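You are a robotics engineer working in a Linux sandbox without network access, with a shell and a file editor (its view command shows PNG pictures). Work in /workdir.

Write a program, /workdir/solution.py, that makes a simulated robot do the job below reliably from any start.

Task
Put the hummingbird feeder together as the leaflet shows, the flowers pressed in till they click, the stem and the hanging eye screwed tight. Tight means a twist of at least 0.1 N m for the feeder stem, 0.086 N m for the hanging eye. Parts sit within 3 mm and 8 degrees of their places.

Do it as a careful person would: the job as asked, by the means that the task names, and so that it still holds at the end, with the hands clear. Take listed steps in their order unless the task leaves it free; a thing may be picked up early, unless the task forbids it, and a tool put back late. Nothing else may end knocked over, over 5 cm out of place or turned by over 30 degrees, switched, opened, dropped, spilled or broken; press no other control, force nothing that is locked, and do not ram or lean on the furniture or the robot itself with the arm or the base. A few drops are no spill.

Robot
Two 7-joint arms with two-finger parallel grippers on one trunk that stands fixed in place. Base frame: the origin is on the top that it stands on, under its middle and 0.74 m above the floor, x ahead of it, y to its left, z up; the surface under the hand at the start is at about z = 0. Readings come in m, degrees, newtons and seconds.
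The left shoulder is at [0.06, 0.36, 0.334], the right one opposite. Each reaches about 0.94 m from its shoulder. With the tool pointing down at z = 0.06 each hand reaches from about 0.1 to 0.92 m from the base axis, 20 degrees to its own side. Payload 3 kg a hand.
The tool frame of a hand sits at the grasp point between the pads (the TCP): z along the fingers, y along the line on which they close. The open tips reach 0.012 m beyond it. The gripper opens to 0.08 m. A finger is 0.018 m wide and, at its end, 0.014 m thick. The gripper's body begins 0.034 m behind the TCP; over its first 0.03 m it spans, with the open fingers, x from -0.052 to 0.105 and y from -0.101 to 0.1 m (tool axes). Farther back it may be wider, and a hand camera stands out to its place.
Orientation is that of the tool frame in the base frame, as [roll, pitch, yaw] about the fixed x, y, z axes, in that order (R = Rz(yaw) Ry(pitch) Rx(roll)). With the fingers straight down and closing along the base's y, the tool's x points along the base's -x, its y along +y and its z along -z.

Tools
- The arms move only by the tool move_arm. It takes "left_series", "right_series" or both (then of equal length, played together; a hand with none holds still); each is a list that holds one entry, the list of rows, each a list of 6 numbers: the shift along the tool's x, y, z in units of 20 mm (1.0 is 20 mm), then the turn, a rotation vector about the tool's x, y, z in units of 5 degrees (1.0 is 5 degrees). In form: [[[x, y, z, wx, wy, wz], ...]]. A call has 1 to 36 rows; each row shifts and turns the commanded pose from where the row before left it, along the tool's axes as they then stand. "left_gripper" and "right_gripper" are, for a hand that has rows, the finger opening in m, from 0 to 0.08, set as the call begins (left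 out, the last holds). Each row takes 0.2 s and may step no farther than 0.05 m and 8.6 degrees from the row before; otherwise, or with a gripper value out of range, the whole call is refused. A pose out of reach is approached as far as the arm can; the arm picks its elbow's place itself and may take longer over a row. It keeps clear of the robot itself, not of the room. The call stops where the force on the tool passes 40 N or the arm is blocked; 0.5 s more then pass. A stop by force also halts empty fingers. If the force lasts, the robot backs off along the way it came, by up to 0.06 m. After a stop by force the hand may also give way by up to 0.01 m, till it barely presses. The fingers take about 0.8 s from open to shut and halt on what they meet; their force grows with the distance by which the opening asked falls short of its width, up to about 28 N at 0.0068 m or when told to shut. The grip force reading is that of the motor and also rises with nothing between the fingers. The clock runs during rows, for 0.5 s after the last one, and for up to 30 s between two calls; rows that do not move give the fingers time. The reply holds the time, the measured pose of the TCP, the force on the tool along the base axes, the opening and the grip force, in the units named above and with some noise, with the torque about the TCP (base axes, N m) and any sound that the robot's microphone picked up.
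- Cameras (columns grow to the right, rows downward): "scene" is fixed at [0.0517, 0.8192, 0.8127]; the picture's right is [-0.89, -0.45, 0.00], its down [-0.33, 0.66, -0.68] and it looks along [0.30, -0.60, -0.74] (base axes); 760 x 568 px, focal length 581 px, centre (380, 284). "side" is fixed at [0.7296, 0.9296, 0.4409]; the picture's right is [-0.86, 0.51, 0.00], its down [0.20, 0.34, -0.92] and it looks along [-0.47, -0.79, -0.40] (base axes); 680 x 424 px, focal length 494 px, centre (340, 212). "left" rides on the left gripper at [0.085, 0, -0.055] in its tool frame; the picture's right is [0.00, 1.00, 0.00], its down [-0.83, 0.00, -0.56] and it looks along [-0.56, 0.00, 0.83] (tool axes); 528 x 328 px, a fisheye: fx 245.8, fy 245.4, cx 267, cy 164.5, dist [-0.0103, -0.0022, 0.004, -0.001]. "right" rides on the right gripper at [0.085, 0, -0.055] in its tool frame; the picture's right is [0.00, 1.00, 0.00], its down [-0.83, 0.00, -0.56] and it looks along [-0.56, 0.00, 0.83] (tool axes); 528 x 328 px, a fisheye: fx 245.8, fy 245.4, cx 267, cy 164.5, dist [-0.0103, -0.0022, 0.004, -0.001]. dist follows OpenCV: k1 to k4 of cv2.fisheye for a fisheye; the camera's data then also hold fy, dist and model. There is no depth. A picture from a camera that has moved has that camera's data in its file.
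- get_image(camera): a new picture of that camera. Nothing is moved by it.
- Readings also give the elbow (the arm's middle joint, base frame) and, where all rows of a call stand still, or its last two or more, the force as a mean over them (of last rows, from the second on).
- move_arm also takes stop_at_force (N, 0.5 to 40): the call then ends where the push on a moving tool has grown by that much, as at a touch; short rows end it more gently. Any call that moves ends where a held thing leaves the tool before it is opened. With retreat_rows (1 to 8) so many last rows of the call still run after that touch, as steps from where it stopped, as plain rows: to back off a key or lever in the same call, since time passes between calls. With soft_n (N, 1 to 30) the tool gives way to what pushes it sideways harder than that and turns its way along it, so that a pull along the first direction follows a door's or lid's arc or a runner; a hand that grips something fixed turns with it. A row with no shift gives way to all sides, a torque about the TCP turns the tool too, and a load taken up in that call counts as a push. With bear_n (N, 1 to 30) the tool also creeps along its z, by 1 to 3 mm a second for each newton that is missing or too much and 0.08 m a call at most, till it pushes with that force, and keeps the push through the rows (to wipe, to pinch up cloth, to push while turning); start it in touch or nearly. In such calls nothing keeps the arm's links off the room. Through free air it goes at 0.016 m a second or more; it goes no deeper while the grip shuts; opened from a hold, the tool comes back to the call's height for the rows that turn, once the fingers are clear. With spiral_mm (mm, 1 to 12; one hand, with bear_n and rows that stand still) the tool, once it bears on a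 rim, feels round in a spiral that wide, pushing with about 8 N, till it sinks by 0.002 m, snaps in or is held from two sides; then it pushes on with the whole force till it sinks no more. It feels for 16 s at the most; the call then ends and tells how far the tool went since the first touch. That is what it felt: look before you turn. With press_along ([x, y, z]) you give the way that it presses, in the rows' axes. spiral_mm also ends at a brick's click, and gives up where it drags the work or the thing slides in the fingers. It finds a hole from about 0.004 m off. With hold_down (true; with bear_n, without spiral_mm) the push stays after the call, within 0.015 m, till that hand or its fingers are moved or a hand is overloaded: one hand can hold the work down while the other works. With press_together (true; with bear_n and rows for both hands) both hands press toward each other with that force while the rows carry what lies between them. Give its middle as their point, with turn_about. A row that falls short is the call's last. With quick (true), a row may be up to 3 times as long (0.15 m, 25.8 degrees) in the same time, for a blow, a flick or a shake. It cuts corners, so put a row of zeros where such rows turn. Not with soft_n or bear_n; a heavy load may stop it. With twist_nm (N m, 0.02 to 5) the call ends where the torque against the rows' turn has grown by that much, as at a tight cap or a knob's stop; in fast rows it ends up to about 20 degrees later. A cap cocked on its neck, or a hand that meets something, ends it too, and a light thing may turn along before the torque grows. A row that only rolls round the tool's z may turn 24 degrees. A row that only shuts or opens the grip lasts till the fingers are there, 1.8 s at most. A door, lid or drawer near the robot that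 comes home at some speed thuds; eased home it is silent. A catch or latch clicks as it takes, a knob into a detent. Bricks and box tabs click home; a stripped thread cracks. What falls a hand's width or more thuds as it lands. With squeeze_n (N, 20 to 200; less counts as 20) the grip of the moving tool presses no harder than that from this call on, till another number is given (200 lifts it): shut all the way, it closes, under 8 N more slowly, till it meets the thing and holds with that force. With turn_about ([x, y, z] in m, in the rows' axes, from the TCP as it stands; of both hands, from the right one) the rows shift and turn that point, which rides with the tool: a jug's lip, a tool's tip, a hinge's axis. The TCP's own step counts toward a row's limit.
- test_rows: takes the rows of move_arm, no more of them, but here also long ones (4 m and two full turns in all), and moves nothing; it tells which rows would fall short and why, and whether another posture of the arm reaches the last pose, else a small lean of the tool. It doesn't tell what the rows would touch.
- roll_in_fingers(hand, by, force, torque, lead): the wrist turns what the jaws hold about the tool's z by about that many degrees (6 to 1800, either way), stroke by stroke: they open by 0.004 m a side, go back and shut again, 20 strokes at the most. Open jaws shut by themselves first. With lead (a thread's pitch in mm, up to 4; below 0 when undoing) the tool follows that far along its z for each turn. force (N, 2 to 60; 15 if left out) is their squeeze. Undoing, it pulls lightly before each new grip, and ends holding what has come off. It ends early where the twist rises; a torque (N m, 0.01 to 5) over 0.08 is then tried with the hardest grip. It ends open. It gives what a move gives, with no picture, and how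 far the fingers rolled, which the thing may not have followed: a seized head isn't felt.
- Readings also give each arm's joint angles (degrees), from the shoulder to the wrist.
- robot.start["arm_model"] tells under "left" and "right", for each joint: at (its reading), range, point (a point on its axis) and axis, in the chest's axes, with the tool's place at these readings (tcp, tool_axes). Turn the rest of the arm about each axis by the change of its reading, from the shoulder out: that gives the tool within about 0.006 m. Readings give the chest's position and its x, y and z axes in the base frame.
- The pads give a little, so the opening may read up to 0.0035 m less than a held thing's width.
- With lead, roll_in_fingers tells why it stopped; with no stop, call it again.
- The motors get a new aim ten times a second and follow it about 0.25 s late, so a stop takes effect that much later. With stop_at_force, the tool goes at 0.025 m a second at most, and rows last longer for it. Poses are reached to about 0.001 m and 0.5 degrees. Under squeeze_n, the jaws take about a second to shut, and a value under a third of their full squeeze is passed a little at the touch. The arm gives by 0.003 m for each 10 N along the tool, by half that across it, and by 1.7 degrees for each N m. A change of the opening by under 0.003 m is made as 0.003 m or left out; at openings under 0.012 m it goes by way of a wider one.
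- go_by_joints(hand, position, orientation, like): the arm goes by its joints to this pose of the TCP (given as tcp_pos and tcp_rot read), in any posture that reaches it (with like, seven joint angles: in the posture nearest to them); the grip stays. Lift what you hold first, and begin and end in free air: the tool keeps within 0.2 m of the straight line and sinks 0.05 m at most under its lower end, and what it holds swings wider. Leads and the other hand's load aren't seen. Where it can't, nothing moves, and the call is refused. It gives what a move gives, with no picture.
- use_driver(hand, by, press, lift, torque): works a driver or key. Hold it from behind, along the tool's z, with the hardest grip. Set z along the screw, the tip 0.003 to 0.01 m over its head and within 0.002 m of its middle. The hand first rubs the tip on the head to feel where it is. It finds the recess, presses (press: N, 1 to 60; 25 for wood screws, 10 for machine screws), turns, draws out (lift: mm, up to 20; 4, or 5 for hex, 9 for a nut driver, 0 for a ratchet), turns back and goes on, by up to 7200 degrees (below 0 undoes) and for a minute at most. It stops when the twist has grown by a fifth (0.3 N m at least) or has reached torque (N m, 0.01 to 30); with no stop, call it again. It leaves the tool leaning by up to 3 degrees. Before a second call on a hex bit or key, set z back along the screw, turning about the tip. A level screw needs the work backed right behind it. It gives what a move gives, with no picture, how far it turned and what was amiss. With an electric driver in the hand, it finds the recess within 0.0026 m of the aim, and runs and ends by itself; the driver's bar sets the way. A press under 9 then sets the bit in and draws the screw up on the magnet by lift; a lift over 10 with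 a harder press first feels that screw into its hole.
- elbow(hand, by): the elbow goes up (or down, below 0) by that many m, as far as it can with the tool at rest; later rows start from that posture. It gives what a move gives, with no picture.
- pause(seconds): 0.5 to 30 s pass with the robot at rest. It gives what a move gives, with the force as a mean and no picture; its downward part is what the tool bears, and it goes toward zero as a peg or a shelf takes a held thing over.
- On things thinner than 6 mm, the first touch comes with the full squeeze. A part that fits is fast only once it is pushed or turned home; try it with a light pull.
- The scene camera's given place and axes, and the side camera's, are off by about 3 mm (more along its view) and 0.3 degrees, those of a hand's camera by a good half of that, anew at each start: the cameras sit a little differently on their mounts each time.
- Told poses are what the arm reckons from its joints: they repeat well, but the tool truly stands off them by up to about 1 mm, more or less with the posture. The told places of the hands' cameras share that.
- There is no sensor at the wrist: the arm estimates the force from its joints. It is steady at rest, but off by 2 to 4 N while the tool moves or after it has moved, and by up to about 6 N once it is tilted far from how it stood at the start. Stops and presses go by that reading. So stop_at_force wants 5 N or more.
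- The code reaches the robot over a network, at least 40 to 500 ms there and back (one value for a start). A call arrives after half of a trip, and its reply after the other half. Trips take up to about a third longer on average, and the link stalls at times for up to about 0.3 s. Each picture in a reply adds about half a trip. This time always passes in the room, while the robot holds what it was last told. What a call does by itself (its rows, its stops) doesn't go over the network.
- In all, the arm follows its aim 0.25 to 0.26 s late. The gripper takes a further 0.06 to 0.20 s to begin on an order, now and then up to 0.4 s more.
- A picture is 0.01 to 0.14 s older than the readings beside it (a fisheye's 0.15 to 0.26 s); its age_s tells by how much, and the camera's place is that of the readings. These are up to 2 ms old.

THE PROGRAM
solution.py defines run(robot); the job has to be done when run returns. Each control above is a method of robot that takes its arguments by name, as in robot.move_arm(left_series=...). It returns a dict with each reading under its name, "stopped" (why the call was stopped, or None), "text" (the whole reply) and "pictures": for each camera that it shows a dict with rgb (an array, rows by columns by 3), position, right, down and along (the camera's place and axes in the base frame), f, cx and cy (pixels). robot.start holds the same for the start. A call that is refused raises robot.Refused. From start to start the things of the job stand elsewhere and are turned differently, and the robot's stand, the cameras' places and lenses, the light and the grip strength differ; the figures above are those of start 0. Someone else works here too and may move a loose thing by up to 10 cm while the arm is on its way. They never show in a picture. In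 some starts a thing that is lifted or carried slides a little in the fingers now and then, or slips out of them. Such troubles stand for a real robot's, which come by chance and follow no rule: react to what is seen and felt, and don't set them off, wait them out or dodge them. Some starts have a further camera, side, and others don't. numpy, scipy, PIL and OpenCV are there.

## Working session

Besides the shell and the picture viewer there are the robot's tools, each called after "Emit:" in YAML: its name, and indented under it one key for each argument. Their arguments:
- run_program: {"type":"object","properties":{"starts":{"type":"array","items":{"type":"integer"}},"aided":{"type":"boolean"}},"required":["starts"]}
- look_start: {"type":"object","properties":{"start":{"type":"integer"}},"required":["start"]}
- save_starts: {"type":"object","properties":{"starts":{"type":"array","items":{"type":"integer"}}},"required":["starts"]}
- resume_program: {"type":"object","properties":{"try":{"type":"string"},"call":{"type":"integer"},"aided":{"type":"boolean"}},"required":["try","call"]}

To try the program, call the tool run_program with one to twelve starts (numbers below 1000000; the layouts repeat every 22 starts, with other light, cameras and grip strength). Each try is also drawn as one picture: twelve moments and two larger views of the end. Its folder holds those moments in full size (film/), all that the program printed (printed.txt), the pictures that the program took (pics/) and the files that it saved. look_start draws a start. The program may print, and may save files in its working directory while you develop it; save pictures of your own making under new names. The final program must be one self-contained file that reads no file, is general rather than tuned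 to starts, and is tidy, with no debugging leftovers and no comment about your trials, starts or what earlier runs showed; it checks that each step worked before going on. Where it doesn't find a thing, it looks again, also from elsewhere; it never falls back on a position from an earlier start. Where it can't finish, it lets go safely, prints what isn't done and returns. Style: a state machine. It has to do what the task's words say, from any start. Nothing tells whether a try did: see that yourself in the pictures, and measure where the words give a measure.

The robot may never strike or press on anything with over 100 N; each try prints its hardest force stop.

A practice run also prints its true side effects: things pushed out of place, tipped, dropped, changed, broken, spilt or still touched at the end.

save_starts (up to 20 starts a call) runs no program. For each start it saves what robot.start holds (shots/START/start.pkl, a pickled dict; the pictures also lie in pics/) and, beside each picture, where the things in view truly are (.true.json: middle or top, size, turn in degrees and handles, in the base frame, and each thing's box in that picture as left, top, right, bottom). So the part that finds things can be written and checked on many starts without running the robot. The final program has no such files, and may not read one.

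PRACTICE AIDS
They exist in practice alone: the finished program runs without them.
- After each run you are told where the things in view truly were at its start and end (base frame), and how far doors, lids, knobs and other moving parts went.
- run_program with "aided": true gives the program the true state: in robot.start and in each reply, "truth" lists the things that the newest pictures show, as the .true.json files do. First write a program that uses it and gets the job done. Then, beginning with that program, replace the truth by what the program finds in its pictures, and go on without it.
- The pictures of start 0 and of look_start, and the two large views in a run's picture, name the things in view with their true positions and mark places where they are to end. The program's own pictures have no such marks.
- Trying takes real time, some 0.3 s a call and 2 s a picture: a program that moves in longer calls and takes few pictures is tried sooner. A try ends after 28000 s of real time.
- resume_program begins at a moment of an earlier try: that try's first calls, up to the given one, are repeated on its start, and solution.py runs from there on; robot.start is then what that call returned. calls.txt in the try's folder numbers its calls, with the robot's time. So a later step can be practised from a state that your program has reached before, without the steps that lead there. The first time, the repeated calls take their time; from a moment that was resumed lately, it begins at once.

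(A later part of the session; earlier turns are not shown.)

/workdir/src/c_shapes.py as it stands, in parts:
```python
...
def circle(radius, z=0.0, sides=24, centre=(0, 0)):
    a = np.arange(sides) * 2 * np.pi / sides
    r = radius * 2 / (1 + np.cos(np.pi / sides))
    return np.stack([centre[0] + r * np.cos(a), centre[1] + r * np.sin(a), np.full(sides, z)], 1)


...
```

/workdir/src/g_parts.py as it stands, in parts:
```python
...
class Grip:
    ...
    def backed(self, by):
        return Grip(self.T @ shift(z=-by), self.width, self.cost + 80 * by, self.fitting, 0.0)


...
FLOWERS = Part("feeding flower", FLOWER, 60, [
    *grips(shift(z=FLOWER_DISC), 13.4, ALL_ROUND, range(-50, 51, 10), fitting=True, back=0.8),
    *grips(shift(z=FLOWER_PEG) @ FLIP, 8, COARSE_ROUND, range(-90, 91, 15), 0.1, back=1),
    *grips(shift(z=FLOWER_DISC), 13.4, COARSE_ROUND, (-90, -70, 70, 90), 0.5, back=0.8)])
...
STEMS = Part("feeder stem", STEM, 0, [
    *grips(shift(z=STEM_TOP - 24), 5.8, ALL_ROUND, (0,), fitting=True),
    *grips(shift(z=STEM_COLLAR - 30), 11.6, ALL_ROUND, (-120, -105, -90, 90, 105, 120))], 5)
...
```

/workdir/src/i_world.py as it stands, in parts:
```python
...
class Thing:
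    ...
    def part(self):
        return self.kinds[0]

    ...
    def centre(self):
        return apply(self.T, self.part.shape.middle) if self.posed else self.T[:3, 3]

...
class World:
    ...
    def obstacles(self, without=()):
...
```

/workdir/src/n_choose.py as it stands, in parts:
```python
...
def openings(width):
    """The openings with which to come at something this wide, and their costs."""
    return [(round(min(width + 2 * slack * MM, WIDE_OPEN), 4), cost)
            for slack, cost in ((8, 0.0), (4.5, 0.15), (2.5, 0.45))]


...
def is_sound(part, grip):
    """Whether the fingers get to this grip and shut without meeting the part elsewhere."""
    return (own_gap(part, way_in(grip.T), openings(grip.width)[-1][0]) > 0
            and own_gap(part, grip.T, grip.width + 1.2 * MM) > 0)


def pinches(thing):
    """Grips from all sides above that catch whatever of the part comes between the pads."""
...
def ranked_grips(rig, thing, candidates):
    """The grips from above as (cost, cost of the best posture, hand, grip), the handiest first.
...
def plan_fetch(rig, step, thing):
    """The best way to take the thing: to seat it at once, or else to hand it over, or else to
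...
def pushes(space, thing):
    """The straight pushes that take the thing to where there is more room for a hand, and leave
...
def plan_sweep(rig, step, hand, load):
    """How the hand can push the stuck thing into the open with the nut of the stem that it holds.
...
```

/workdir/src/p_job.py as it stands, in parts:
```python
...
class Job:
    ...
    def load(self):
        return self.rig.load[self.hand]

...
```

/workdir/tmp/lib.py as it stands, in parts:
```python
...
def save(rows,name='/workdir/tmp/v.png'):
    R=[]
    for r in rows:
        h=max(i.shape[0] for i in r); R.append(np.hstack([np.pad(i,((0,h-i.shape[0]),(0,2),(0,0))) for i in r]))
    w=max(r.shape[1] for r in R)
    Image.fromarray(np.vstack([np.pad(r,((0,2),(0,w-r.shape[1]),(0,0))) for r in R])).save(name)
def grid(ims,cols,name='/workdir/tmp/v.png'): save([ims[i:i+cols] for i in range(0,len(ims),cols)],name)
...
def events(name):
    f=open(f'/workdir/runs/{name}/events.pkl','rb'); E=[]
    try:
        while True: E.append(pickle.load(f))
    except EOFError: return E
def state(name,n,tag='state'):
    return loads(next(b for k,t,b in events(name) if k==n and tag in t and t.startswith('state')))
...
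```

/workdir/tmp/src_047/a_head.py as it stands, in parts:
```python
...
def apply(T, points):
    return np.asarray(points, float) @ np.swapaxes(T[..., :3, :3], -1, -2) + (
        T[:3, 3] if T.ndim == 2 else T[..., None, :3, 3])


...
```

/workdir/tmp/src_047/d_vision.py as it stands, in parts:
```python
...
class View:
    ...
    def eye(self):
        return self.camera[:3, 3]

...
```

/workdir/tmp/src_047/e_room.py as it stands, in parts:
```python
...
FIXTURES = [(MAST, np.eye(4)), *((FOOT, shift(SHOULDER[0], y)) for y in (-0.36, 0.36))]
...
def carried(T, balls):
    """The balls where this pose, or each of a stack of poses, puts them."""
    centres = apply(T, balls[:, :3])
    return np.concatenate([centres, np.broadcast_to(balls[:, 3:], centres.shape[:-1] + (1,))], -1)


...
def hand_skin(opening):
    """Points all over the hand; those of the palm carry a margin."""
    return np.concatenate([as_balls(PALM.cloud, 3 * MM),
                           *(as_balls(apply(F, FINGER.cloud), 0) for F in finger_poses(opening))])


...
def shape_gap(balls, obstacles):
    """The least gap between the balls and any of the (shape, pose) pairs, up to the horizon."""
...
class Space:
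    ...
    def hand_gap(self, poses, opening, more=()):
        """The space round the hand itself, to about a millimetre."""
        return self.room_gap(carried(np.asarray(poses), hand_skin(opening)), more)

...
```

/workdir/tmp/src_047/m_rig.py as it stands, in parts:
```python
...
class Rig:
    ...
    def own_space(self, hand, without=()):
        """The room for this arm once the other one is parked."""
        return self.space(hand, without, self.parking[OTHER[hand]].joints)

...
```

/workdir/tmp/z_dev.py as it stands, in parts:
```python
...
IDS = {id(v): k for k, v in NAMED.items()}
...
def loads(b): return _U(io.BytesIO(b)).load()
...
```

```bash
cd /workdir; python - <<'E'
from PIL import Image
ims=[Image.open(f'runs/048_start606/pics/{n}_right.png').convert('RGB') for n in (324,329,332)]
W=Image.new('RGB',(528*2,328*2))
for i,im in enumerate(ims): W.paste(im,((i%2)*528,(i//2)*328))
W.save('tmp/v.png')
E
```

```text
(no output)
```

View /workdir/tmp/v.png

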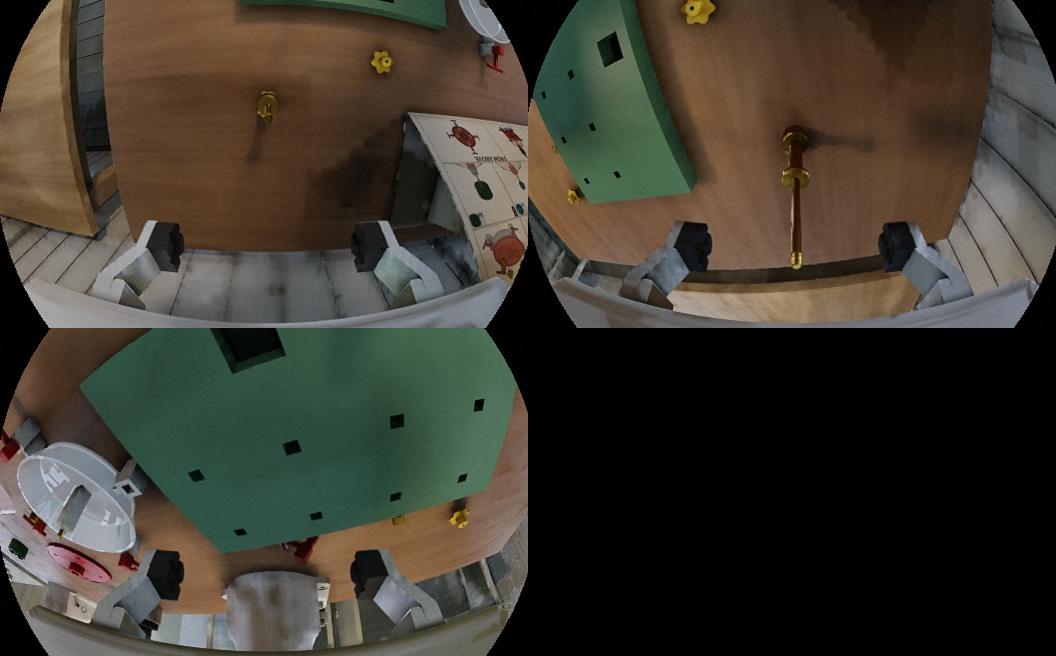

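```bash
cd /workdir; export OMP_NUM_THREADS=1 OPENBLAS_NUM_THREADS=1; cat >> tmp/lib.py <<'E'
def planview(bodies,centre,half=0.2,size=700,pts=()):
    im=np.full((size,size,3),255,np.uint8); s=size/(2*half)
    def P(xy): xy=np.atleast_2d(xy); return np.column_stack([size/2-(xy[:,1]-centre[1])*s,size/2-(xy[:,0]-centre[0])*s]).round().astype(np.int32)
    for y in (-0.36,0.36):
        for r in (0.1,0.158): cv2.circle(im,tuple(P(np.array([0.06,y]))[0].tolist()),int(r*s),(180,180,255),1)
    for k,(sh,T) in enumerate(bodies):
        col={'red':(220,0,0),'brass':(200,160,0),'green':(0,150,0)}.get(sh.colour,(90,90,90))
        for so in sh.solids:
            c=apply(T,so.corners if hasattr(so,'corners') else so.points)
            cv2.polylines(im,[cv2.convexHull(P(c))],True,col,1)
    for p in pts: cv2.circle(im,tuple(P(np.array(p[:2]))[0].tolist()),2,(0,0,255),-1)
    return im
E
sed -n 1,60p src/c_shapes.py | grep -n "class Solid" -A22; cat > tmp/t90.py <<'E'
exec(open('/workdir/tmp/lib.py').read())
np.set_printoptions(precision=3)
ims=[]
for n in (246,334):
  job=state('048_start606',n,'fetch'); rig=job.rig; w=job.world; th=job.thing
  ims.append(planview(FIXTURES+w.obstacles()[:-2],(0.2,-0.45),size=600))
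  C=th.part.grips+pinches(th); R=ranked_grips(rig,th,C); sp=rig.own_space('right',[th])
  print(th.centre,len(C),len(R))
  for cost,posture,hand,grip in R[:50:3]:
    T=th.T@grip.T; last=grip.backed(grip.spare); nar=openings(grip.width)[-1][0]
    sk=carried(th.T@last.T,hand_skin(nar))
    print(hand,'w%.0f'%(grip.width*1000),T[:3,3],'z',T[:3,2],'y',T[:3,1],'sound',is_sound(th.part,grip),'gap %.1f'%(1000*sp.hand_gap([th.T@last.T],nar)[0]),[(IDS.get(id(b[0])),round(1000*float(shape_gap(sk,[b])),1)) for b in FIXTURES+sp.obstacles if shape_gap(sk,[b])<0.002], 'floor %.1f'%(1000*(sk[:,2]-sk[:,3]).min()))
grid(ims,2)
E
python tmp/t90.py 2>&1 | tail -40
```

```text
7:class Solid:
8-    """A convex body: its corners, its face planes and points along its edges."""
9-
10-    def __init__(self, corners_mm):
11-        self.corners = np.asarray(corners_mm, float) * MM
12-        self.middle = self.corners.mean(axis=0)
13-        hull = ConvexHull(self.corners)
14-        self.volume = hull.volume
15-        self.triangles = self.corners[hull.simplices]
16-        self.planes = np.unique(hull.equations.round(7), axis=0)
17-        spacing = max(1.2 * MM, np.ptp(self.corners, axis=0).max() / 60)
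18-        rows = []
19-        for face, (triangle, neighbours) in enumerate(zip(hull.simplices, hull.neighbors)):
20-            for k, other in enumerate(neighbours):
21-                n0, n1 = hull.equations[face, :3], hull.equations[other, :3]
22-                if other < face or n0 @ n1 > 0.9999:
23-                    continue
24-                a, b = self.corners[np.delete(triangle, k)]
25-                count = max(1, round(np.linalg.norm(b - a) / spacing))
26-                rows += [(a + (b - a) * (i + 0.5) / count, unit(b - a), n0, n1)
27-                         for i in range(count)]
28-        self.edges = np.array(rows)
29-
[ 0.119 -0.461  0.014] 582 2
right w12 [ 0.115 -0.485  0.024] z [-0.128  0.459 -0.879] y [-0.964  0.152  0.219] sound True gap 3.4 [] floor 5.8
[ 0.205 -0.438  0.013] 546 50
left w48 [ 0.217 -0.439  0.017] z [-0.171 -0.171 -0.97 ] y [-0.686 -0.686  0.242] sound True gap -13.0 [('BLOCK', -13.0)] floor -2.8
right w47 [ 0.21  -0.437  0.017] z [-0.455  0.455 -0.766] y [0.707 0.707 0.   ] sound True gap -12.7 [('BLOCK', -12.7), ('LUMP', -3.6), ('LUMP', -2.5)] floor 2.5
right w43 [ 0.212 -0.437  0.017] z [-0.321  0.557 -0.766] y [0.866 0.5   0.   ] sound True gap -13.1 [('BLOCK', -13.1), ('LUMP', 0.3), ('LUMP', -0.8)] floor 2.1
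right w22 [ 0.204 -0.442  0.024] z [-0.321  0.557 -0.766] y [0.866 0.5   0.   ] sound True gap -4.4 [('BLOCK', -3.7), ('LUMP', -3.5), ('LUMP', -4.4)] floor 11.5
right w18 [ 0.216 -0.436  0.022] z [-0.476  0.004 -0.879] y [ 0.397 -0.891 -0.219] sound False gap -15.0 [('BLOCK', -15.0), ('LUMP', -1.7)] floor 4.0
right w33 [ 0.208 -0.448  0.019] z [-0.333  0.34  -0.879] y [-0.35  -0.911 -0.219] sound True gap -21.0 [('BLOCK', -16.0), ('LUMP', -21.0), ('LUMP', -17.6)] floor -2.4
right w50 [ 0.215 -0.441  0.014] z [-0. -0. -1.] y [-0.707 -0.707 -0.   ] sound True gap -12.0 [('BLOCK', -12.0)] floor 2.0
right w44 [ 0.212 -0.434  0.014] z [-0. -0. -1.] y [-0.866 -0.5   -0.   ] sound True gap -12.0 [('BLOCK', -12.0), ('LUMP', -6.3)] floor 2.0
right w48 [ 0.217 -0.439  0.017] z [-0.171 -0.171 -0.97 ] y [-0.686 -0.686  0.242] sound True gap -13.0 [('BLOCK', -13.0)] floor -2.8
right w18 [ 0.207 -0.451  0.021] z [-0.21  -0.121 -0.97 ] y [-0.84  -0.485  0.242] sound True gap -2.3 [('BLOCK', -2.3)] floor 5.9
right w17 [ 0.206 -0.453  0.021] z [-0.234 -0.063 -0.97 ] y [ 0.937  0.251 -0.242] sound True gap -1.7 [('BLOCK', -1.7)] floor 6.5
right w13 [ 0.204 -0.461  0.024] z [ 0.128  0.459 -0.879] y [-0.964 -0.152 -0.219] sound True gap -21.4 [('BLOCK', -6.2), ('LUMP', -13.3), ('LUMP', -21.4)] floor 5.8
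right w42 [ 0.212 -0.435  0.016] z [-0.187  0.324 -0.927] y [-0.866 -0.5   -0.   ] sound True gap -12.6 [('BLOCK', -12.6), ('LUMP', -1.3), ('LUMP', -11.0)] floor 2.2
right w22 [ 0.204 -0.442  0.024] z [-0.187  0.324 -0.927] y [-0.866 -0.5   -0.   ] sound True gap -20.7 [('BLOCK', -0.5), ('LUMP', -6.3), ('LUMP', -20.7)] floor 12.5
right w23 [ 0.204 -0.443  0.023] z [ 0.004  0.476 -0.879] y [-0.891 -0.397 -0.219] sound True gap -22.2 [('BLOCK', -11.0), ('LUMP', -17.7), ('LUMP', -22.2)] floor 5.4
right w25 [ 0.201 -0.438  0.021] z [-0.119  0.461 -0.879] y [-0.758 -0.614 -0.219] sound True gap -15.5 [('BLOCK', -15.5), ('LUMP', 0.6), ('LUMP', -8.3)] floor 2.7
right w30 [ 0.203 -0.445  0.023] z [-0.119  0.461 -0.879] y [-0.758 -0.614 -0.219] sound True gap -13.6 [('BLOCK', -13.6), ('LUMP', -1.0), ('LUMP', -11.1)] floor 4.0
```

View /workdir/tmp/v.png

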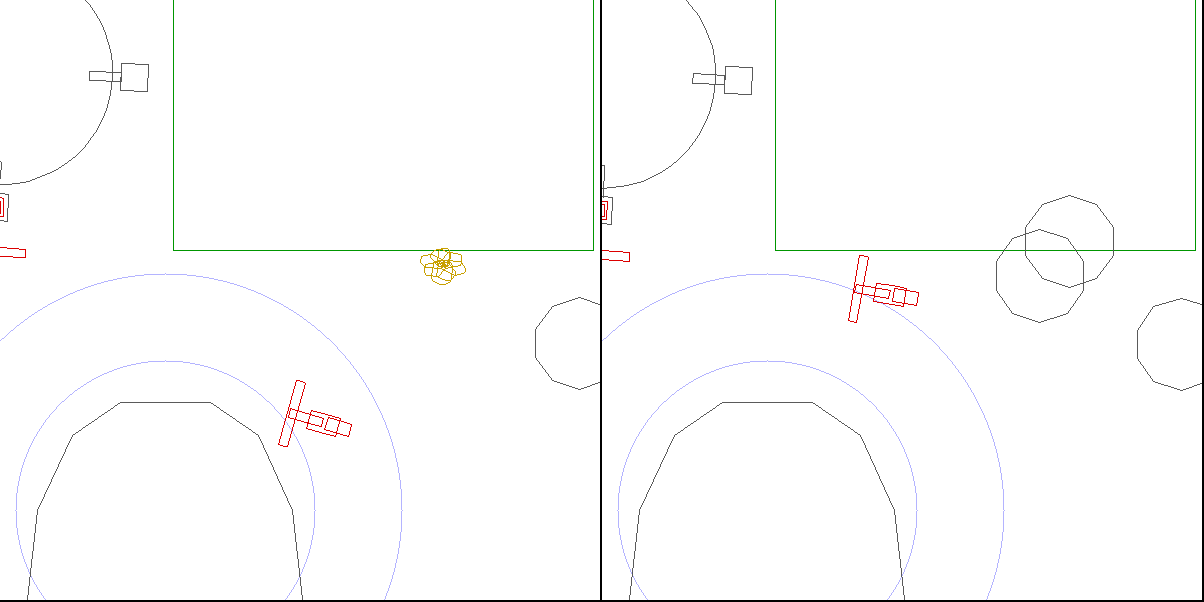

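```bash
cd /workdir; export OMP_NUM_THREADS=1 OPENBLAS_NUM_THREADS=1; cat > tmp/t91.py <<'E'
exec(open('/workdir/tmp/lib.py').read())
np.set_printoptions(precision=3)
old=state('048_start606',246,'fetch').world
fl=[t for t in old.loose if t.part is FLOWERS and t.posed][0]; print(fl.centre)
for mode in ('asis','known','gone'):
  job=state('048_start606',334,'fetch'); rig=job.rig; w=job.world; th=job.thing
  if mode!='asis':
    w.loose=[t for t in w.loose if np.linalg.norm(t.centre[:2]-(0.23,-0.55))>0.04]
    if mode=='known': w.loose.append(fl)
  t=time.time(); p=plan_fetch(rig,job.step,th); print(mode,'fetch',p and (p.hand,p.onward.__name__,p.cost))
  stem=[t for t in w.loose if t.part is STEMS][0]; w.stuck=th
  print(' pushes',[(round(g,3),d,round(l,2)) for g,d,l in pushes(rig.own_space('right',[stem,th]),th)])
  p=plan_fetch(rig,job.step,stem); print(' stem',p and (p.hand,p.onward.__name__,p.cost),time.time()-t)
job=state('048_start606',264,'rake'); rig=job.rig; w=job.world; th=w.stuck
print(' pushes',[(round(g,3),d,round(l,2)) for g,d,l in pushes(rig.own_space('right',[job.load.thing,th]),th)])
p=plan_sweep(rig,job.step,'right',job.load); print(p.way,p.length,p.cost)
E
python tmp/t91.py 2>&1 | tail -40; cat src/m_rig.py
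```

```text
[ 0.501 -0.464  0.013]
asis fetch None
 pushes []
 stem ('right', 'plan_laying', np.float64(8.804491546800755)) 1.1332645416259766
known fetch None
 pushes [(np.float64(0.02), 255, np.float64(0.08)), (np.float64(0.018), 240, np.float64(0.1))]
 stem ('right', 'plan_sweep', np.float64(3.800310691957367)) 1.971435546875
gone fetch None
 pushes [(np.float64(0.02), 255, np.float64(0.08)), (np.float64(0.018), 240, np.float64(0.1))]
 stem ('right', 'plan_sweep', np.float64(3.800310691957367)) 2.0273356437683105
 pushes [(np.float64(0.044), 15, np.float64(0.09)), (np.float64(0.035), 30, np.float64(0.11)), (np.float64(0.029), 225, np.float64(0.07)), (np.float64(0.028), 45, np.float64(0.13)), (np.float64(0.015), 210, np.float64(0.07))]
[0.866 0.5   0.   ] 0.11 3.6219757942126782


# --------------------------------------------------------------------------------------------
# The arms in the room: safe moves and looks
# --------------------------------------------------------------------------------------------

PARKING = {"left": (0.3, 0.58), "right": (0.3, -0.58)}
AS_TAKEN, SLID = (0.8, 0.8, 0.6, 0.6, 0.6, 3), (2, 0.5, 2, 0.8, 6, 3)


def overlook(x, y, yaw=0):
    """The tool pose whose camera looks down on this place from high up."""
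    return (shift(x, y, 0.46) @ turn(2, yaw) @ turn(1, CAMERA_SLANT - 5) @ DOWN
            @ pose(-CAMERA_MOUNT[:3, 3]))


class Load:
    """A thing in a hand, its pose in the tool frame now and as it was taken, and the opening that
    held it at first."""

    def __init__(self, thing, T, width):
        self.thing, self.T, self.taken, self.width = thing, T, T, width
        self.setbacks = 0

    def body(self):
        return self.thing.part.shape, self.T

    def expect(self, tool, T, sigma):
        """A fit that expects the thing at this pose in the tool frame. The spin of a part that is
        nearly round is never well known."""
        part = self.thing.part
        fit = Fit(part.shape, tool @ T, sigma, tool[:3, :3])
        if 0 < part.period < 360:
            fit.stiffness[3:, 3:] @= np.eye(3) - 0.85 * np.outer(fit.T[:3, 2], fit.T[:3, 2])
        return fit

    def fit(self, tool):
        """A fit that expects the thing to sit in the fingers as it was taken."""
        fit = self.expect(tool, self.taken, AS_TAKEN)
        fit.T = tool @ self.T
        return fit


class Rig:
    def __init__(self, robot):
        self.arms, self.world = Arms(robot), World()
        self.load = dict.fromkeys(HANDS)
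        self.shunned = {hand: [] for hand in HANDS}
        self.failed_poses, self.layings = [], []
        self.parking = {}
        for hand in HANDS:
            options = postures(hand, overlook(*PARKING[hand]))
            self.parking[hand] = Reach(options[np.argmin(posture_cost(options))], 0.0)

    def hand_bodies(self, hand):
        T, load = self.arms.tool(hand), self.load[hand]
        return hand_shapes(T, self.arms.opening(hand)) + (
            [(load.body()[0], T @ load.T)] if load else [])

    def space(self, hand, without=(), other_joints=None, other_opening=WIDE_OPEN):
        """The room for this arm, with the other one as it stands, or in the given posture."""
        other = OTHER[hand]
        if other_joints is None:
            other_joints, bodies = self.arms.joints(other), self.hand_bodies(other)
        else:
            bodies = hand_shapes(tool_pose(other, other_joints), other_opening)
        return Space(hand, self.world.obstacles(without), self.world.wall,
                     robot_balls(other, other_joints, WIDE_OPEN)[0], bodies)

    def own_space(self, hand, without=()):
        """The room for this arm once the other one is parked."""
        return self.space(hand, without, self.parking[OTHER[hand]].joints)

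    def dislike(self, hand):
        """A cost for postures like those to which no way was found."""
        return lambda joints: sum(5.0 * (np.abs(joints - bad).max(axis=1) < 30)
                                  for bad in self.shunned[hand])

    def failures(self, hand, T):
        """How often the hand has been at about this pose in vain."""
        return sum(hand == other and np.less(gap_between(T, F), (0.015, 25)).all()
                   for other, F in self.failed_poses)

    def reach(self, space, start, ends=(), opening=WIDE_OPEN, load=None, **options):
        return find_reach(space, self.arms.joints(space.hand), start, list(ends), opening, load,
                          self.dislike(space.hand), **options)

    def viewpoint(self, space, point, choices, screens, penalty=None):
        return find_view(space, self.arms.joints(space.hand), point, choices, screens, penalty,
                         self.dislike(space.hand))

    def try_travel(self, hand, reach):
        """Goes through free air to the posture of the reach; tells whether there was a way."""
        arms, load = self.arms, self.load[hand]
        if np.abs(reach.joints - arms.joints(hand)).max() < 1:
            return True
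        refused = []
        while len(refused) < 4:
            route = find_route(self.space(hand), arms.joints(hand), reach.joints,
                               arms.opening(hand), load and load.body(), refused)
            if route is None:
                break
            for goal in route:
                leg = np.array([arms.joints(hand), goal])
                if not all(self.swing(hand, joints) for joints in short_legs(hand, *leg)):
                    refused.append(leg)
                    break
            else:
                return True
        self.shunned[hand].append(reach.joints)
        return False

    def travel(self, hand, reach):
        if reach is None or not self.try_travel(hand, reach):
            raise NoWay(f"the {hand} arm has no way for its next move")

    def swing(self, hand, joints):
        """Goes to the posture by the joints; tells whether the robot agreed to."""
        if not self.arms.swing(hand, joints):
            return False
        self.check_hold(hand)
        if self.arms.reply["stopped"]:
            raise Setback(f"the {hand} arm was stopped: {self.arms.reply['stopped']}")
        return True

    def check_hold(self, hand):
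        load = self.load[hand]
        if load and self.arms.opening(hand) < min(0.4 * load.width, 2 * MM):
            self.load[hand] = None
            raise Setback(f"the {load.thing.part.name} has left the fingers")

    def is_parked(self, hand):
        return gap_between(self.arms.tool(hand), overlook(*PARKING[hand]))[0] < 0.01

    def park(self, hand):
        """Takes the arm out of the way; if the other one blocks it, that one goes first."""
        if not self.is_parked(hand) and not self.try_travel(hand, self.parking[hand]):
            self.travel(OTHER[hand], self.parking[OTHER[hand]])
            self.travel(hand, self.parking[hand])

    def look(self, hand):
        """A picture of that hand's camera, taken at rest."""
        arms, other = self.arms, OTHER[hand]
        picture = arms.picture(hand)
        blockers = [(PALM_BODY, arms.tool(hand)), (PALM, arms.tool(other)), *FIXTURES,
                    *((FINGER_SHADOW, arms.tool(h) @ F)
                      for h in HANDS for F in finger_poses(arms.opening(h)))]
        balls = np.concatenate([robot_balls(h, arms.joints(h), WIDE_OPEN)[0] for h in HANDS])
        return View(picture, arms.tool(hand) @ arms.mount[hand], blockers, balls)
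```

```bash
cd /workdir; cat tmp/x_drop2.py; for s in 605; do grep -v "  fit" runs/048_start$s/log.txt | grep -n "DROP\|SETBACK\|survey\|REVIEW\|RELEASE\|CHECK " | cut -c1-260 | head -60; done
```

```text
# ---- dev: let parts fall on and beside the feeder, to test the recovery
PATIENCE = 60
_ODDS = {"feeder cover": 0.7, "rain guard": 0.7, "ant moat": 0.6, "bead": 0.7, "feeder stem": 0.4, "hanging eye": 0.6, "perch": 0.2, "feeding flower": 0.2}
_watch = Job.watch
def _watch2(self, entry):
    hand, load, arms = self.hand, self.load, self.arms
    if DEV.get("robot") is not None:
        rng = DEV.setdefault("rng", np.random.default_rng(int(abs(DEV["robot"].start["pictures"]["scene"]["position"][0]) * 1e6)))
        name, done = load.thing.part.name, DEV.setdefault("dropped", [])
        if name not in done and rng.random() < _ODDS[name]:
            for _ in range(30):
                r = 0.0 if rng.random() < 0.2 else rng.uniform(0.0, 0.1)
                T = moved(arms.aim[hand], turn(2, rng.uniform(0, 360))[:3, 0] * r + UP * (0.015 if r else 0))
                track = follow(hand, arms.joints(hand), list(between(arms.aim[hand], T, 0.02)))
                if track is not None and self.rig.space(hand).arm_gap(np.array(track), arms.opening(hand), None).min() > 0.005:
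                    break
            else:
                return _watch(self, entry)
            arms.line(hand, T)
            done.append(name); T = arms.tool(hand) @ load.T
            log("DROP", name, (T[:3, 3] - self.world.basin[:3, 3]).round(3) * 1000)
            arms.grip(hand, load.width + 0.012); arms.pause(1.0); arms.shut(hand)
            if DEV["robot"].start.get("truth"):
                keep_ = arms.reply, arms.resting
                arms.call('get_image', camera='scene'); arms.reply, arms.resting = keep_
                log("LANDED", [((np.array(t['centre']) - self.world.basin[:3, 3]).round(3) * 1000, t['tilt']) for t in DEV['truth'] if t['name'] == name and np.linalg.norm(np.array(t['centre'][:2]) - self.world.basin[:2, 3]) < 0.3])
            self.rig.check_hold(hand)
    return _watch(self, entry)
Job.watch = _watch2
1:[26 30s]   survey [(' cover', 182, 35), (' guard', 428, 70), ('r stem', 408, -469), ('perch', 559, -494), ('perch', 461, -220), ('perch', 473, -424), ('perch', 243, -508), ('flower', 343, -672), ('flower', 482, -328), ('flower', 174, -543), ('flower', 210, -
5:[61 89s]   survey [(' cover', 183, 35), (' guard', 428, 70), ('r stem', 407, -469), ('perch', 474, -424), ('perch', 462, -220), ('perch', 558, -494), ('perch', 235, -503), ('flower', 481, -327), ('flower', 343, -673), ('flower', 174, -546), ('flower', 209, -
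11:[94 140s] INSERT -> RELEASE  cpu 0
12:[97 143s] RELEASE -> CHECK  cpu 0
13:[100 144s] CHECK -> CHOOSE  cpu 0
20:[150 222s] DROP perch [89.  3. 68.]
22:[154 226s] ALIGN SETBACK the perch has left the fingers 
24:[181 258s]   survey [(' cover', 182, 35), (' guard', 428, 70), ('r stem', 408, -470), ('perch', 459, -131), ('perch', 560, -494), ('perch', 242, -507), ('flower', 481, -327), ('flower', 343, -673), ('flower', 175, -544), ('flower', 430, 240), ('flower', 209
31:[232 335s] INSERT -> RELEASE  cpu 0
32:[235 339s] RELEASE -> CHECK  cpu 0
33:[238 340s] CHECK -> CHOOSE  cpu 0
41:[300 431s] INSERT -> RELEASE  cpu 0
42:[303 435s] RELEASE -> CHECK  cpu 0
43:[306 436s] CHECK -> CHOOSE  cpu 0
51:[366 524s] INSERT -> RELEASE  cpu 0
52:[369 528s] RELEASE -> CHECK  cpu 0
53:[372 529s] CHECK -> CHOOSE  cpu 0
54:[372 529s] CHOOSE -> REVIEW  cpu 0
55:[383 545s] REVIEW -> CHOOSE  cpu 0
59:[402 567s] DROP feeder cover [  2.   0. 120.]
61:[406 571s] ALIGN SETBACK the feeder cover has left the fingers 
63:[434 611s]   survey [(' cover', 295, -173), (' guard', 428, 70), ('r stem', 408, -470), ('perch', 288, -272), ('perch', 285, -74), ('perch', 399, -174), ('flower', 482, -328), ('flower', 342, -673), ('flower', 430, 240), ('flower', 175, -544), ('flower', 21
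65:[434 611s] CHOOSE -> REVIEW  cpu 0
66:[437 623s] REVIEW SETBACK the arms find no place to look from 
68:[463 651s]   survey [(' cover', 294, -173), (' guard', 428, 70), ('r stem', 408, -469), ('perch', 291, -69), ('perch', 294, -272), ('perch', 403, -175), ('perch', 194, -180), ('flower', 482, -328), ('flower', 343, -673), ('flower', 174, -543), ('flower', 21
73:[493 703s] ALIGN SETBACK the perch and its place cannot be made out 
76:[506 723s] ALIGN SETBACK the perch and its place cannot be made out 
80:[532 768s] ALIGN SETBACK the perch and its place cannot be made out 
86:[574 835s] ALIGN SETBACK the perch and its place cannot be made out 
89:[589 852s] ALIGN SETBACK the perch and its place cannot be made out 
91:[597 866s] SURVEY SETBACK the arms find no place to look from 
97:[639 929s] ALIGN SETBACK the perch and its place cannot be made out 
100:[652 947s] ALIGN SETBACK the perch and its place cannot be made out 
102:[664 964s] SURVEY SETBACK the arms find no place to look from 
108:[704 1022s] ALIGN SETBACK the perch and its place cannot be made out 
111:[716 1040s] ALIGN SETBACK the perch and its place cannot be made out 
115:[741 1080s] ALIGN SETBACK the perch and its place cannot be made out 
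```

```bash
cd /workdir; export OMP_NUM_THREADS=1 OPENBLAS_NUM_THREADS=1; grep -h "LANDED\|DROP" runs/048_start60[457]/log.txt; cat src/h_find.py | sed -n 1,200p; python - <<'E'
exec(open('/workdir/tmp/lib.py').read())
E=events('048_start605')
S=[(k,loads(b)) for k,t,b in E if t=='survey' and k==434]
V=S[0][1]
grid([v.rgb.astype(np.uint8) for v in V if np.linalg.norm(v.eye[:2]-(0.3,-0.17))<0.3],2)
E
```

```text
[344 589s] DROP feeder cover [-20. -57. 118.]
[348 594s] LANDED [(array([-96., -83.,  32.]), 16)]
[447 779s] DROP feeding flower [  8. 117.  96.]
[451 783s] LANDED [(array([265.,   8.,  11.]), 0), (array([176.,  16.,  11.]), 0), (array([ -61., -251.,   11.]), 0), (array([ -7., 158.,  11.]), 180)]
[759 1317s] DROP feeder stem [ 74. -27. 119.]
[763 1322s] LANDED [(array([159., -68.,  10.]), 92)]
[1050 1772s] DROP bead [-28.  61. 261.]
[1054 1777s] LANDED []
[150 222s] DROP perch [89.  3. 68.]
[154 226s] LANDED [(array([ -2., 103.,  28.]), 1), (array([157.,  46.,  14.]), 90)]
[402 567s] DROP feeder cover [  2.   0. 120.]
[406 571s] LANDED [(array([-3.,  1., 45.]), 0)]
[169 232s] DROP perch [-67. -30.  83.]
[173 236s] LANDED [(array([ -27., -100.,   27.]), 3), (array([-101.,  -40.,   13.]), 157), (array([ 99., -27.,  27.]), 2)]
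[376 542s] DROP feeder cover [  0.  -0. 104.]
[380 546s] LANDED [(array([ 1.,  1., 46.]), 0)]


# --------------------------------------------------------------------------------------------
# Finding things in the pictures
# --------------------------------------------------------------------------------------------

CELL = 0.004
TABLE_HALF = 0.65
FLAT, RAISED = (20, 20, 0.3, 0.1, 0.1, 15), (20, 20, 10, 15, 15, 15)


class Chart:
    """What several views show on a level over the table, as a map with x down and y across."""

    def __init__(self, views, blockers=(), low=(-0.08, -1.0), high=(0.84, 1.0)):
        self.views = views
        self.xy = np.stack(np.meshgrid(*(np.arange(a, b, CELL) for a, b in zip(low, high)),
                                       indexing="ij"), axis=-1)
        self.open = [view.open_to_table(blockers) for view in views]
        self.valid = np.ones(self.xy.shape[:2], bool)

    def points(self, z):
        return np.dstack([self.xy, np.broadcast_to(z, self.valid.shape)])

    def map(self, cue, z, thinnest=1):
        """The cue on that level; lines thinner than so many pixels are left out."""
        points, total, weights = self.points(z), 0.0, 0.03
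        for view, open_sight in zip(self.views, self.open):
            image = cv2.morphologyEx(view.cue(cue), cv2.MORPH_OPEN, np.ones((thinnest, thinnest)))
            uv, rays = view.project(points), unit(points - view.eye)
            weight = sample(open_sight, uv) * view.inside(uv) * rays[..., 2] ** 6
            total, weights = total + weight * sample(image, uv), weights + weight
        return (total / weights * self.valid).astype(np.float32)

    def covered(self, shape, T, z, margin):
        return shape.distance(apply(inv(T), self.points(z))) < margin

    def area(self, image, middle, radius):
        """How many mm² of the map are filled within the radius."""
        return image[np.linalg.norm(self.xy - middle[:2], axis=2) < radius].sum() * (CELL / MM) ** 2

    def spots(self, image, z, radius, least=110):
        """The middles of the patches in the map that have at least so many mm²."""
        image, points = ramp(image, 0.4, 0.8), self.points(z)
        found = []
        while True:
            smooth = cv2.GaussianBlur(image, (0, 0), 0.4 * radius / CELL)
            middle = points[np.unravel_index(np.argmax(smooth), smooth.shape)]
            for _ in range(3):
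                if self.area(image, middle, radius) < least:
                    return found
                near = np.linalg.norm(self.xy - middle[:2], axis=2) < radius
                middle = np.average(points[near], axis=0, weights=image[near])
            image[np.linalg.norm(self.xy - middle[:2], axis=2) < radius + CELL] = 0
            found.append(middle)

    def best_match(self, image, *zones):
        """Where the map agrees best with zones of (weight, test of the offsets x and y in mm)."""
        x, y = np.mgrid[-70:71, -70:71] * CELL / MM
        kernel = sum(weight * test(x, y) / test(x, y).sum() for weight, test in zones)
        score = cv2.filter2D(image, -1, kernel, borderType=cv2.BORDER_CONSTANT)
        best = np.unravel_index(np.argmax(score), score.shape)
        return self.xy[best], score[best]


def ring(inner, outer):
    return lambda x, y: (np.hypot(x, y) >= inner) & (np.hypot(x, y) < outer)


def strip(near, far, inner, outer):
    return lambda x, y: (x >= near) & (x < far) & (np.abs(y) >= inner) & (np.abs(y) < outer)


def nearest_views(views, point, count=3):
    seeing = [view for view in views if view.seen(point[None])[0]]
    return sorted(seeing, key=lambda view: np.linalg.norm(view.eye - point))[:count]


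def best_fit(shape, guesses, views, blockers=(), sigma=FLAT):
    views = nearest_views(views, apply(guesses[0], shape.middle)) or views
    fits = [refine([Fit(shape, T, sigma)], views, blockers, slack=1) for T in guesses]
    return max(fits, key=lambda fit: fit.support)


def table_ends(chart):
    """The y at which the robot's own table ends on either side."""
    rows = (chart.xy[:, 0, 0] > 0.1) & (chart.xy[:, 0, 0] < 0.68)
    ys, wood = chart.xy[0, :, 1], chart.map("wood", 0)[rows].mean(axis=0)
    middles, band = np.arange(-0.3, 0.3, CELL)[:, None], np.arange(CELL, 0.05, CELL)
    drops = sum(side * np.interp(middles + way * (TABLE_HALF - side * band), ys, wood)
                for way, side in product((-1, 1), repeat=2))
    middle = middles[np.argmax(drops.sum(axis=1)), 0]
    return middle - TABLE_HALF, middle + TABLE_HALF


def find_leaflet(chart):
    far = chart.xy[..., 0] > 0.4
    xy, score = chart.best_match(
        chart.map("pale", 0.005) * far, (1, strip(5, 60, 0, 210)), (-0.7, strip(-35, -5, 0, 210)),
        (-0.3, strip(0, 40, 225, 275)))
    if score > 0.4:
        return best_fit(LEAFLET, [pose((*xy, 0)) @ turn(2, a) for a in (-4, 0, 4)], chart.views)
    return None


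def find_block(chart):
    green = chart.map("green", BLOCK_TOP * MM) > 0.5
    labels, _ = ndimage.label(ndimage.binary_opening(green, iterations=2))
    sizes = np.bincount(labels.ravel())[1:]
    if sizes.max(initial=0) * CELL ** 2 < 0.02:
        return None
    xy, (a, b), yaw = cv2.minAreaRect(chart.xy[labels == np.argmax(sizes) + 1].astype(np.float32))
    return best_fit(BLOCK, [pose((*xy, 0)) @ turn(2, yaw + 90 * (a > b))], chart.views)


def find_basin(chart):
    """The open basin; the four sockets tell how it is turned."""
    pale = chart.map("pale", SOCKET_TOP * MM)
    red = cv2.dilate(chart.map("red", GUARD_TOP * MM), np.ones((7, 7)))
    xy, score = chart.best_match(pale - 2 * red, (0.3, ring(0, 25)), (0.7, ring(25, 70)),
                                 (-1, ring(80, 105)))
    if score < 0.3:
        return None
    image = pale + chart.map("red", SOCKET_TOP * MM)
    x, y = np.moveaxis((chart.xy - xy) / MM, 2, 0)
    sockets = np.sum((image * np.exp(4j * np.arctan2(y, x)))[ring(83, 99)(x, y)])
    yaw = np.degrees(np.angle(sockets)) / 4
    return best_fit(BASIN, [pose((*xy, 0)) @ turn(2, yaw + a) for a in (-4, 4)], chart.views).T


def perch_marks(yaw):
    def test(x, y):
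        off = np.radians(wrap(heading((x, y)) - yaw, 90))
        out, across = np.hypot(x, y) * np.cos(off), np.hypot(x, y) * np.abs(np.sin(off))
        return (out > 84) & (out < 124) & (across < np.where(out > 116, 22, 5))
    return test


def find_covered_basin(chart):
    """Roughly where the basin stands, by the four perches that stick out all round."""
    red = chart.map("red", 0.036)
    xy, score, yaw = max(((*chart.best_match(red, (1, perch_marks(yaw)), (-1, ring(84, 135))), yaw)
                          for yaw in range(0, 90, 4)), key=lambda match: match[1])
    return pose((*xy, 0)) @ turn(2, yaw) if score > 0.15 else None


def find_disc(shape, match, views, blockers=()):
    """The cover or the guard, which may lie on something. For any rise over the table, match gives
    the place that looks most like it, and how much so."""
    xy, score, rise = max(((*match(rise), rise) for rise in (0, 0.02, 0.04, 0.06)),
                          key=lambda found: found[1] - 3 * found[2])
    fit = best_fit(shape, [pose((*xy, rise))], views, blockers, RAISED if rise else FLAT)
    return fit if score > 0.5 else None


def find_cover(chart):
    def match(rise):
        return chart.best_match(chart.map("red", rise + COVER_PLATE * MM), (1, ring(0, 74)),
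                                (-0.5, ring(80, 100)))

    return find_disc(COVER, match, chart.views)


def find_guard(chart, blockers):
    def match(rise):
        red, pale = chart.map("red", rise + 0.043), chart.map("pale", rise + 0.012)
        return chart.best_match(red + 0.5 * cv2.blur(pale, (25, 25)) * (red > 0.3),
                                (1, ring(0, 14)), (-1, ring(20, 40)))

    return find_disc(GUARD, match, chart.views, blockers)


def find_standing_stem(chart, ground, blockers):
    """The stem shows at the same spot on all the levels of its height, and its shaft is brass
    from wherever it is seen."""
    image = np.mean([cv2.dilate(chart.map("brass", z), np.ones((2, 2)))
                     for z in np.arange(0.04, 0.125, 0.012)], axis=0)
    image, fits = cv2.blur(image, (2, 2)), []
    for _ in range(3):
        xy = chart.xy[np.unravel_index(np.argmax(image), image.shape)]
        image[np.linalg.norm(chart.xy - xy, axis=2) < 0.02] = 0
        fit = best_fit(STEM, [pose((*xy, min(ground(xy), SOCKET_FLOOR * MM)))], chart.views,
                       blockers, (20, 20, 1, 2, 2, 1))
        shaft = apply(fit.T, np.outer(np.arange(40, 90, 3) * MM, UP))
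        fit.score = np.mean(np.concatenate([[0.0], *(
            sample(view.cue("brass"), view.project(shaft)[None])[0][view.seen(shaft, blockers)]
            for view in chart.views)]))
        fits.append(fit)
    fit = max(fits, key=lambda fit: fit.score)
    return fit if fit.score > 0.5 else None


def find_lying_stem(chart, ground, blockers):
    def along(yaw, inner, outer):
        c, s = turn(2, yaw)[:2, 0]
        return lambda x, y: strip(-75, 75, inner, outer)(c * x + s * y, c * y - s * x)

    brass = chart.map("brass", ground(chart.xy) + 0.011)
    xy, score, yaw = max(((*chart.best_match(brass, (1, along(yaw, 0, 5)), (-1, along(yaw, 16, 26))),
                           yaw) for yaw in range(0, 180, 5)), key=lambda match: match[1])
```

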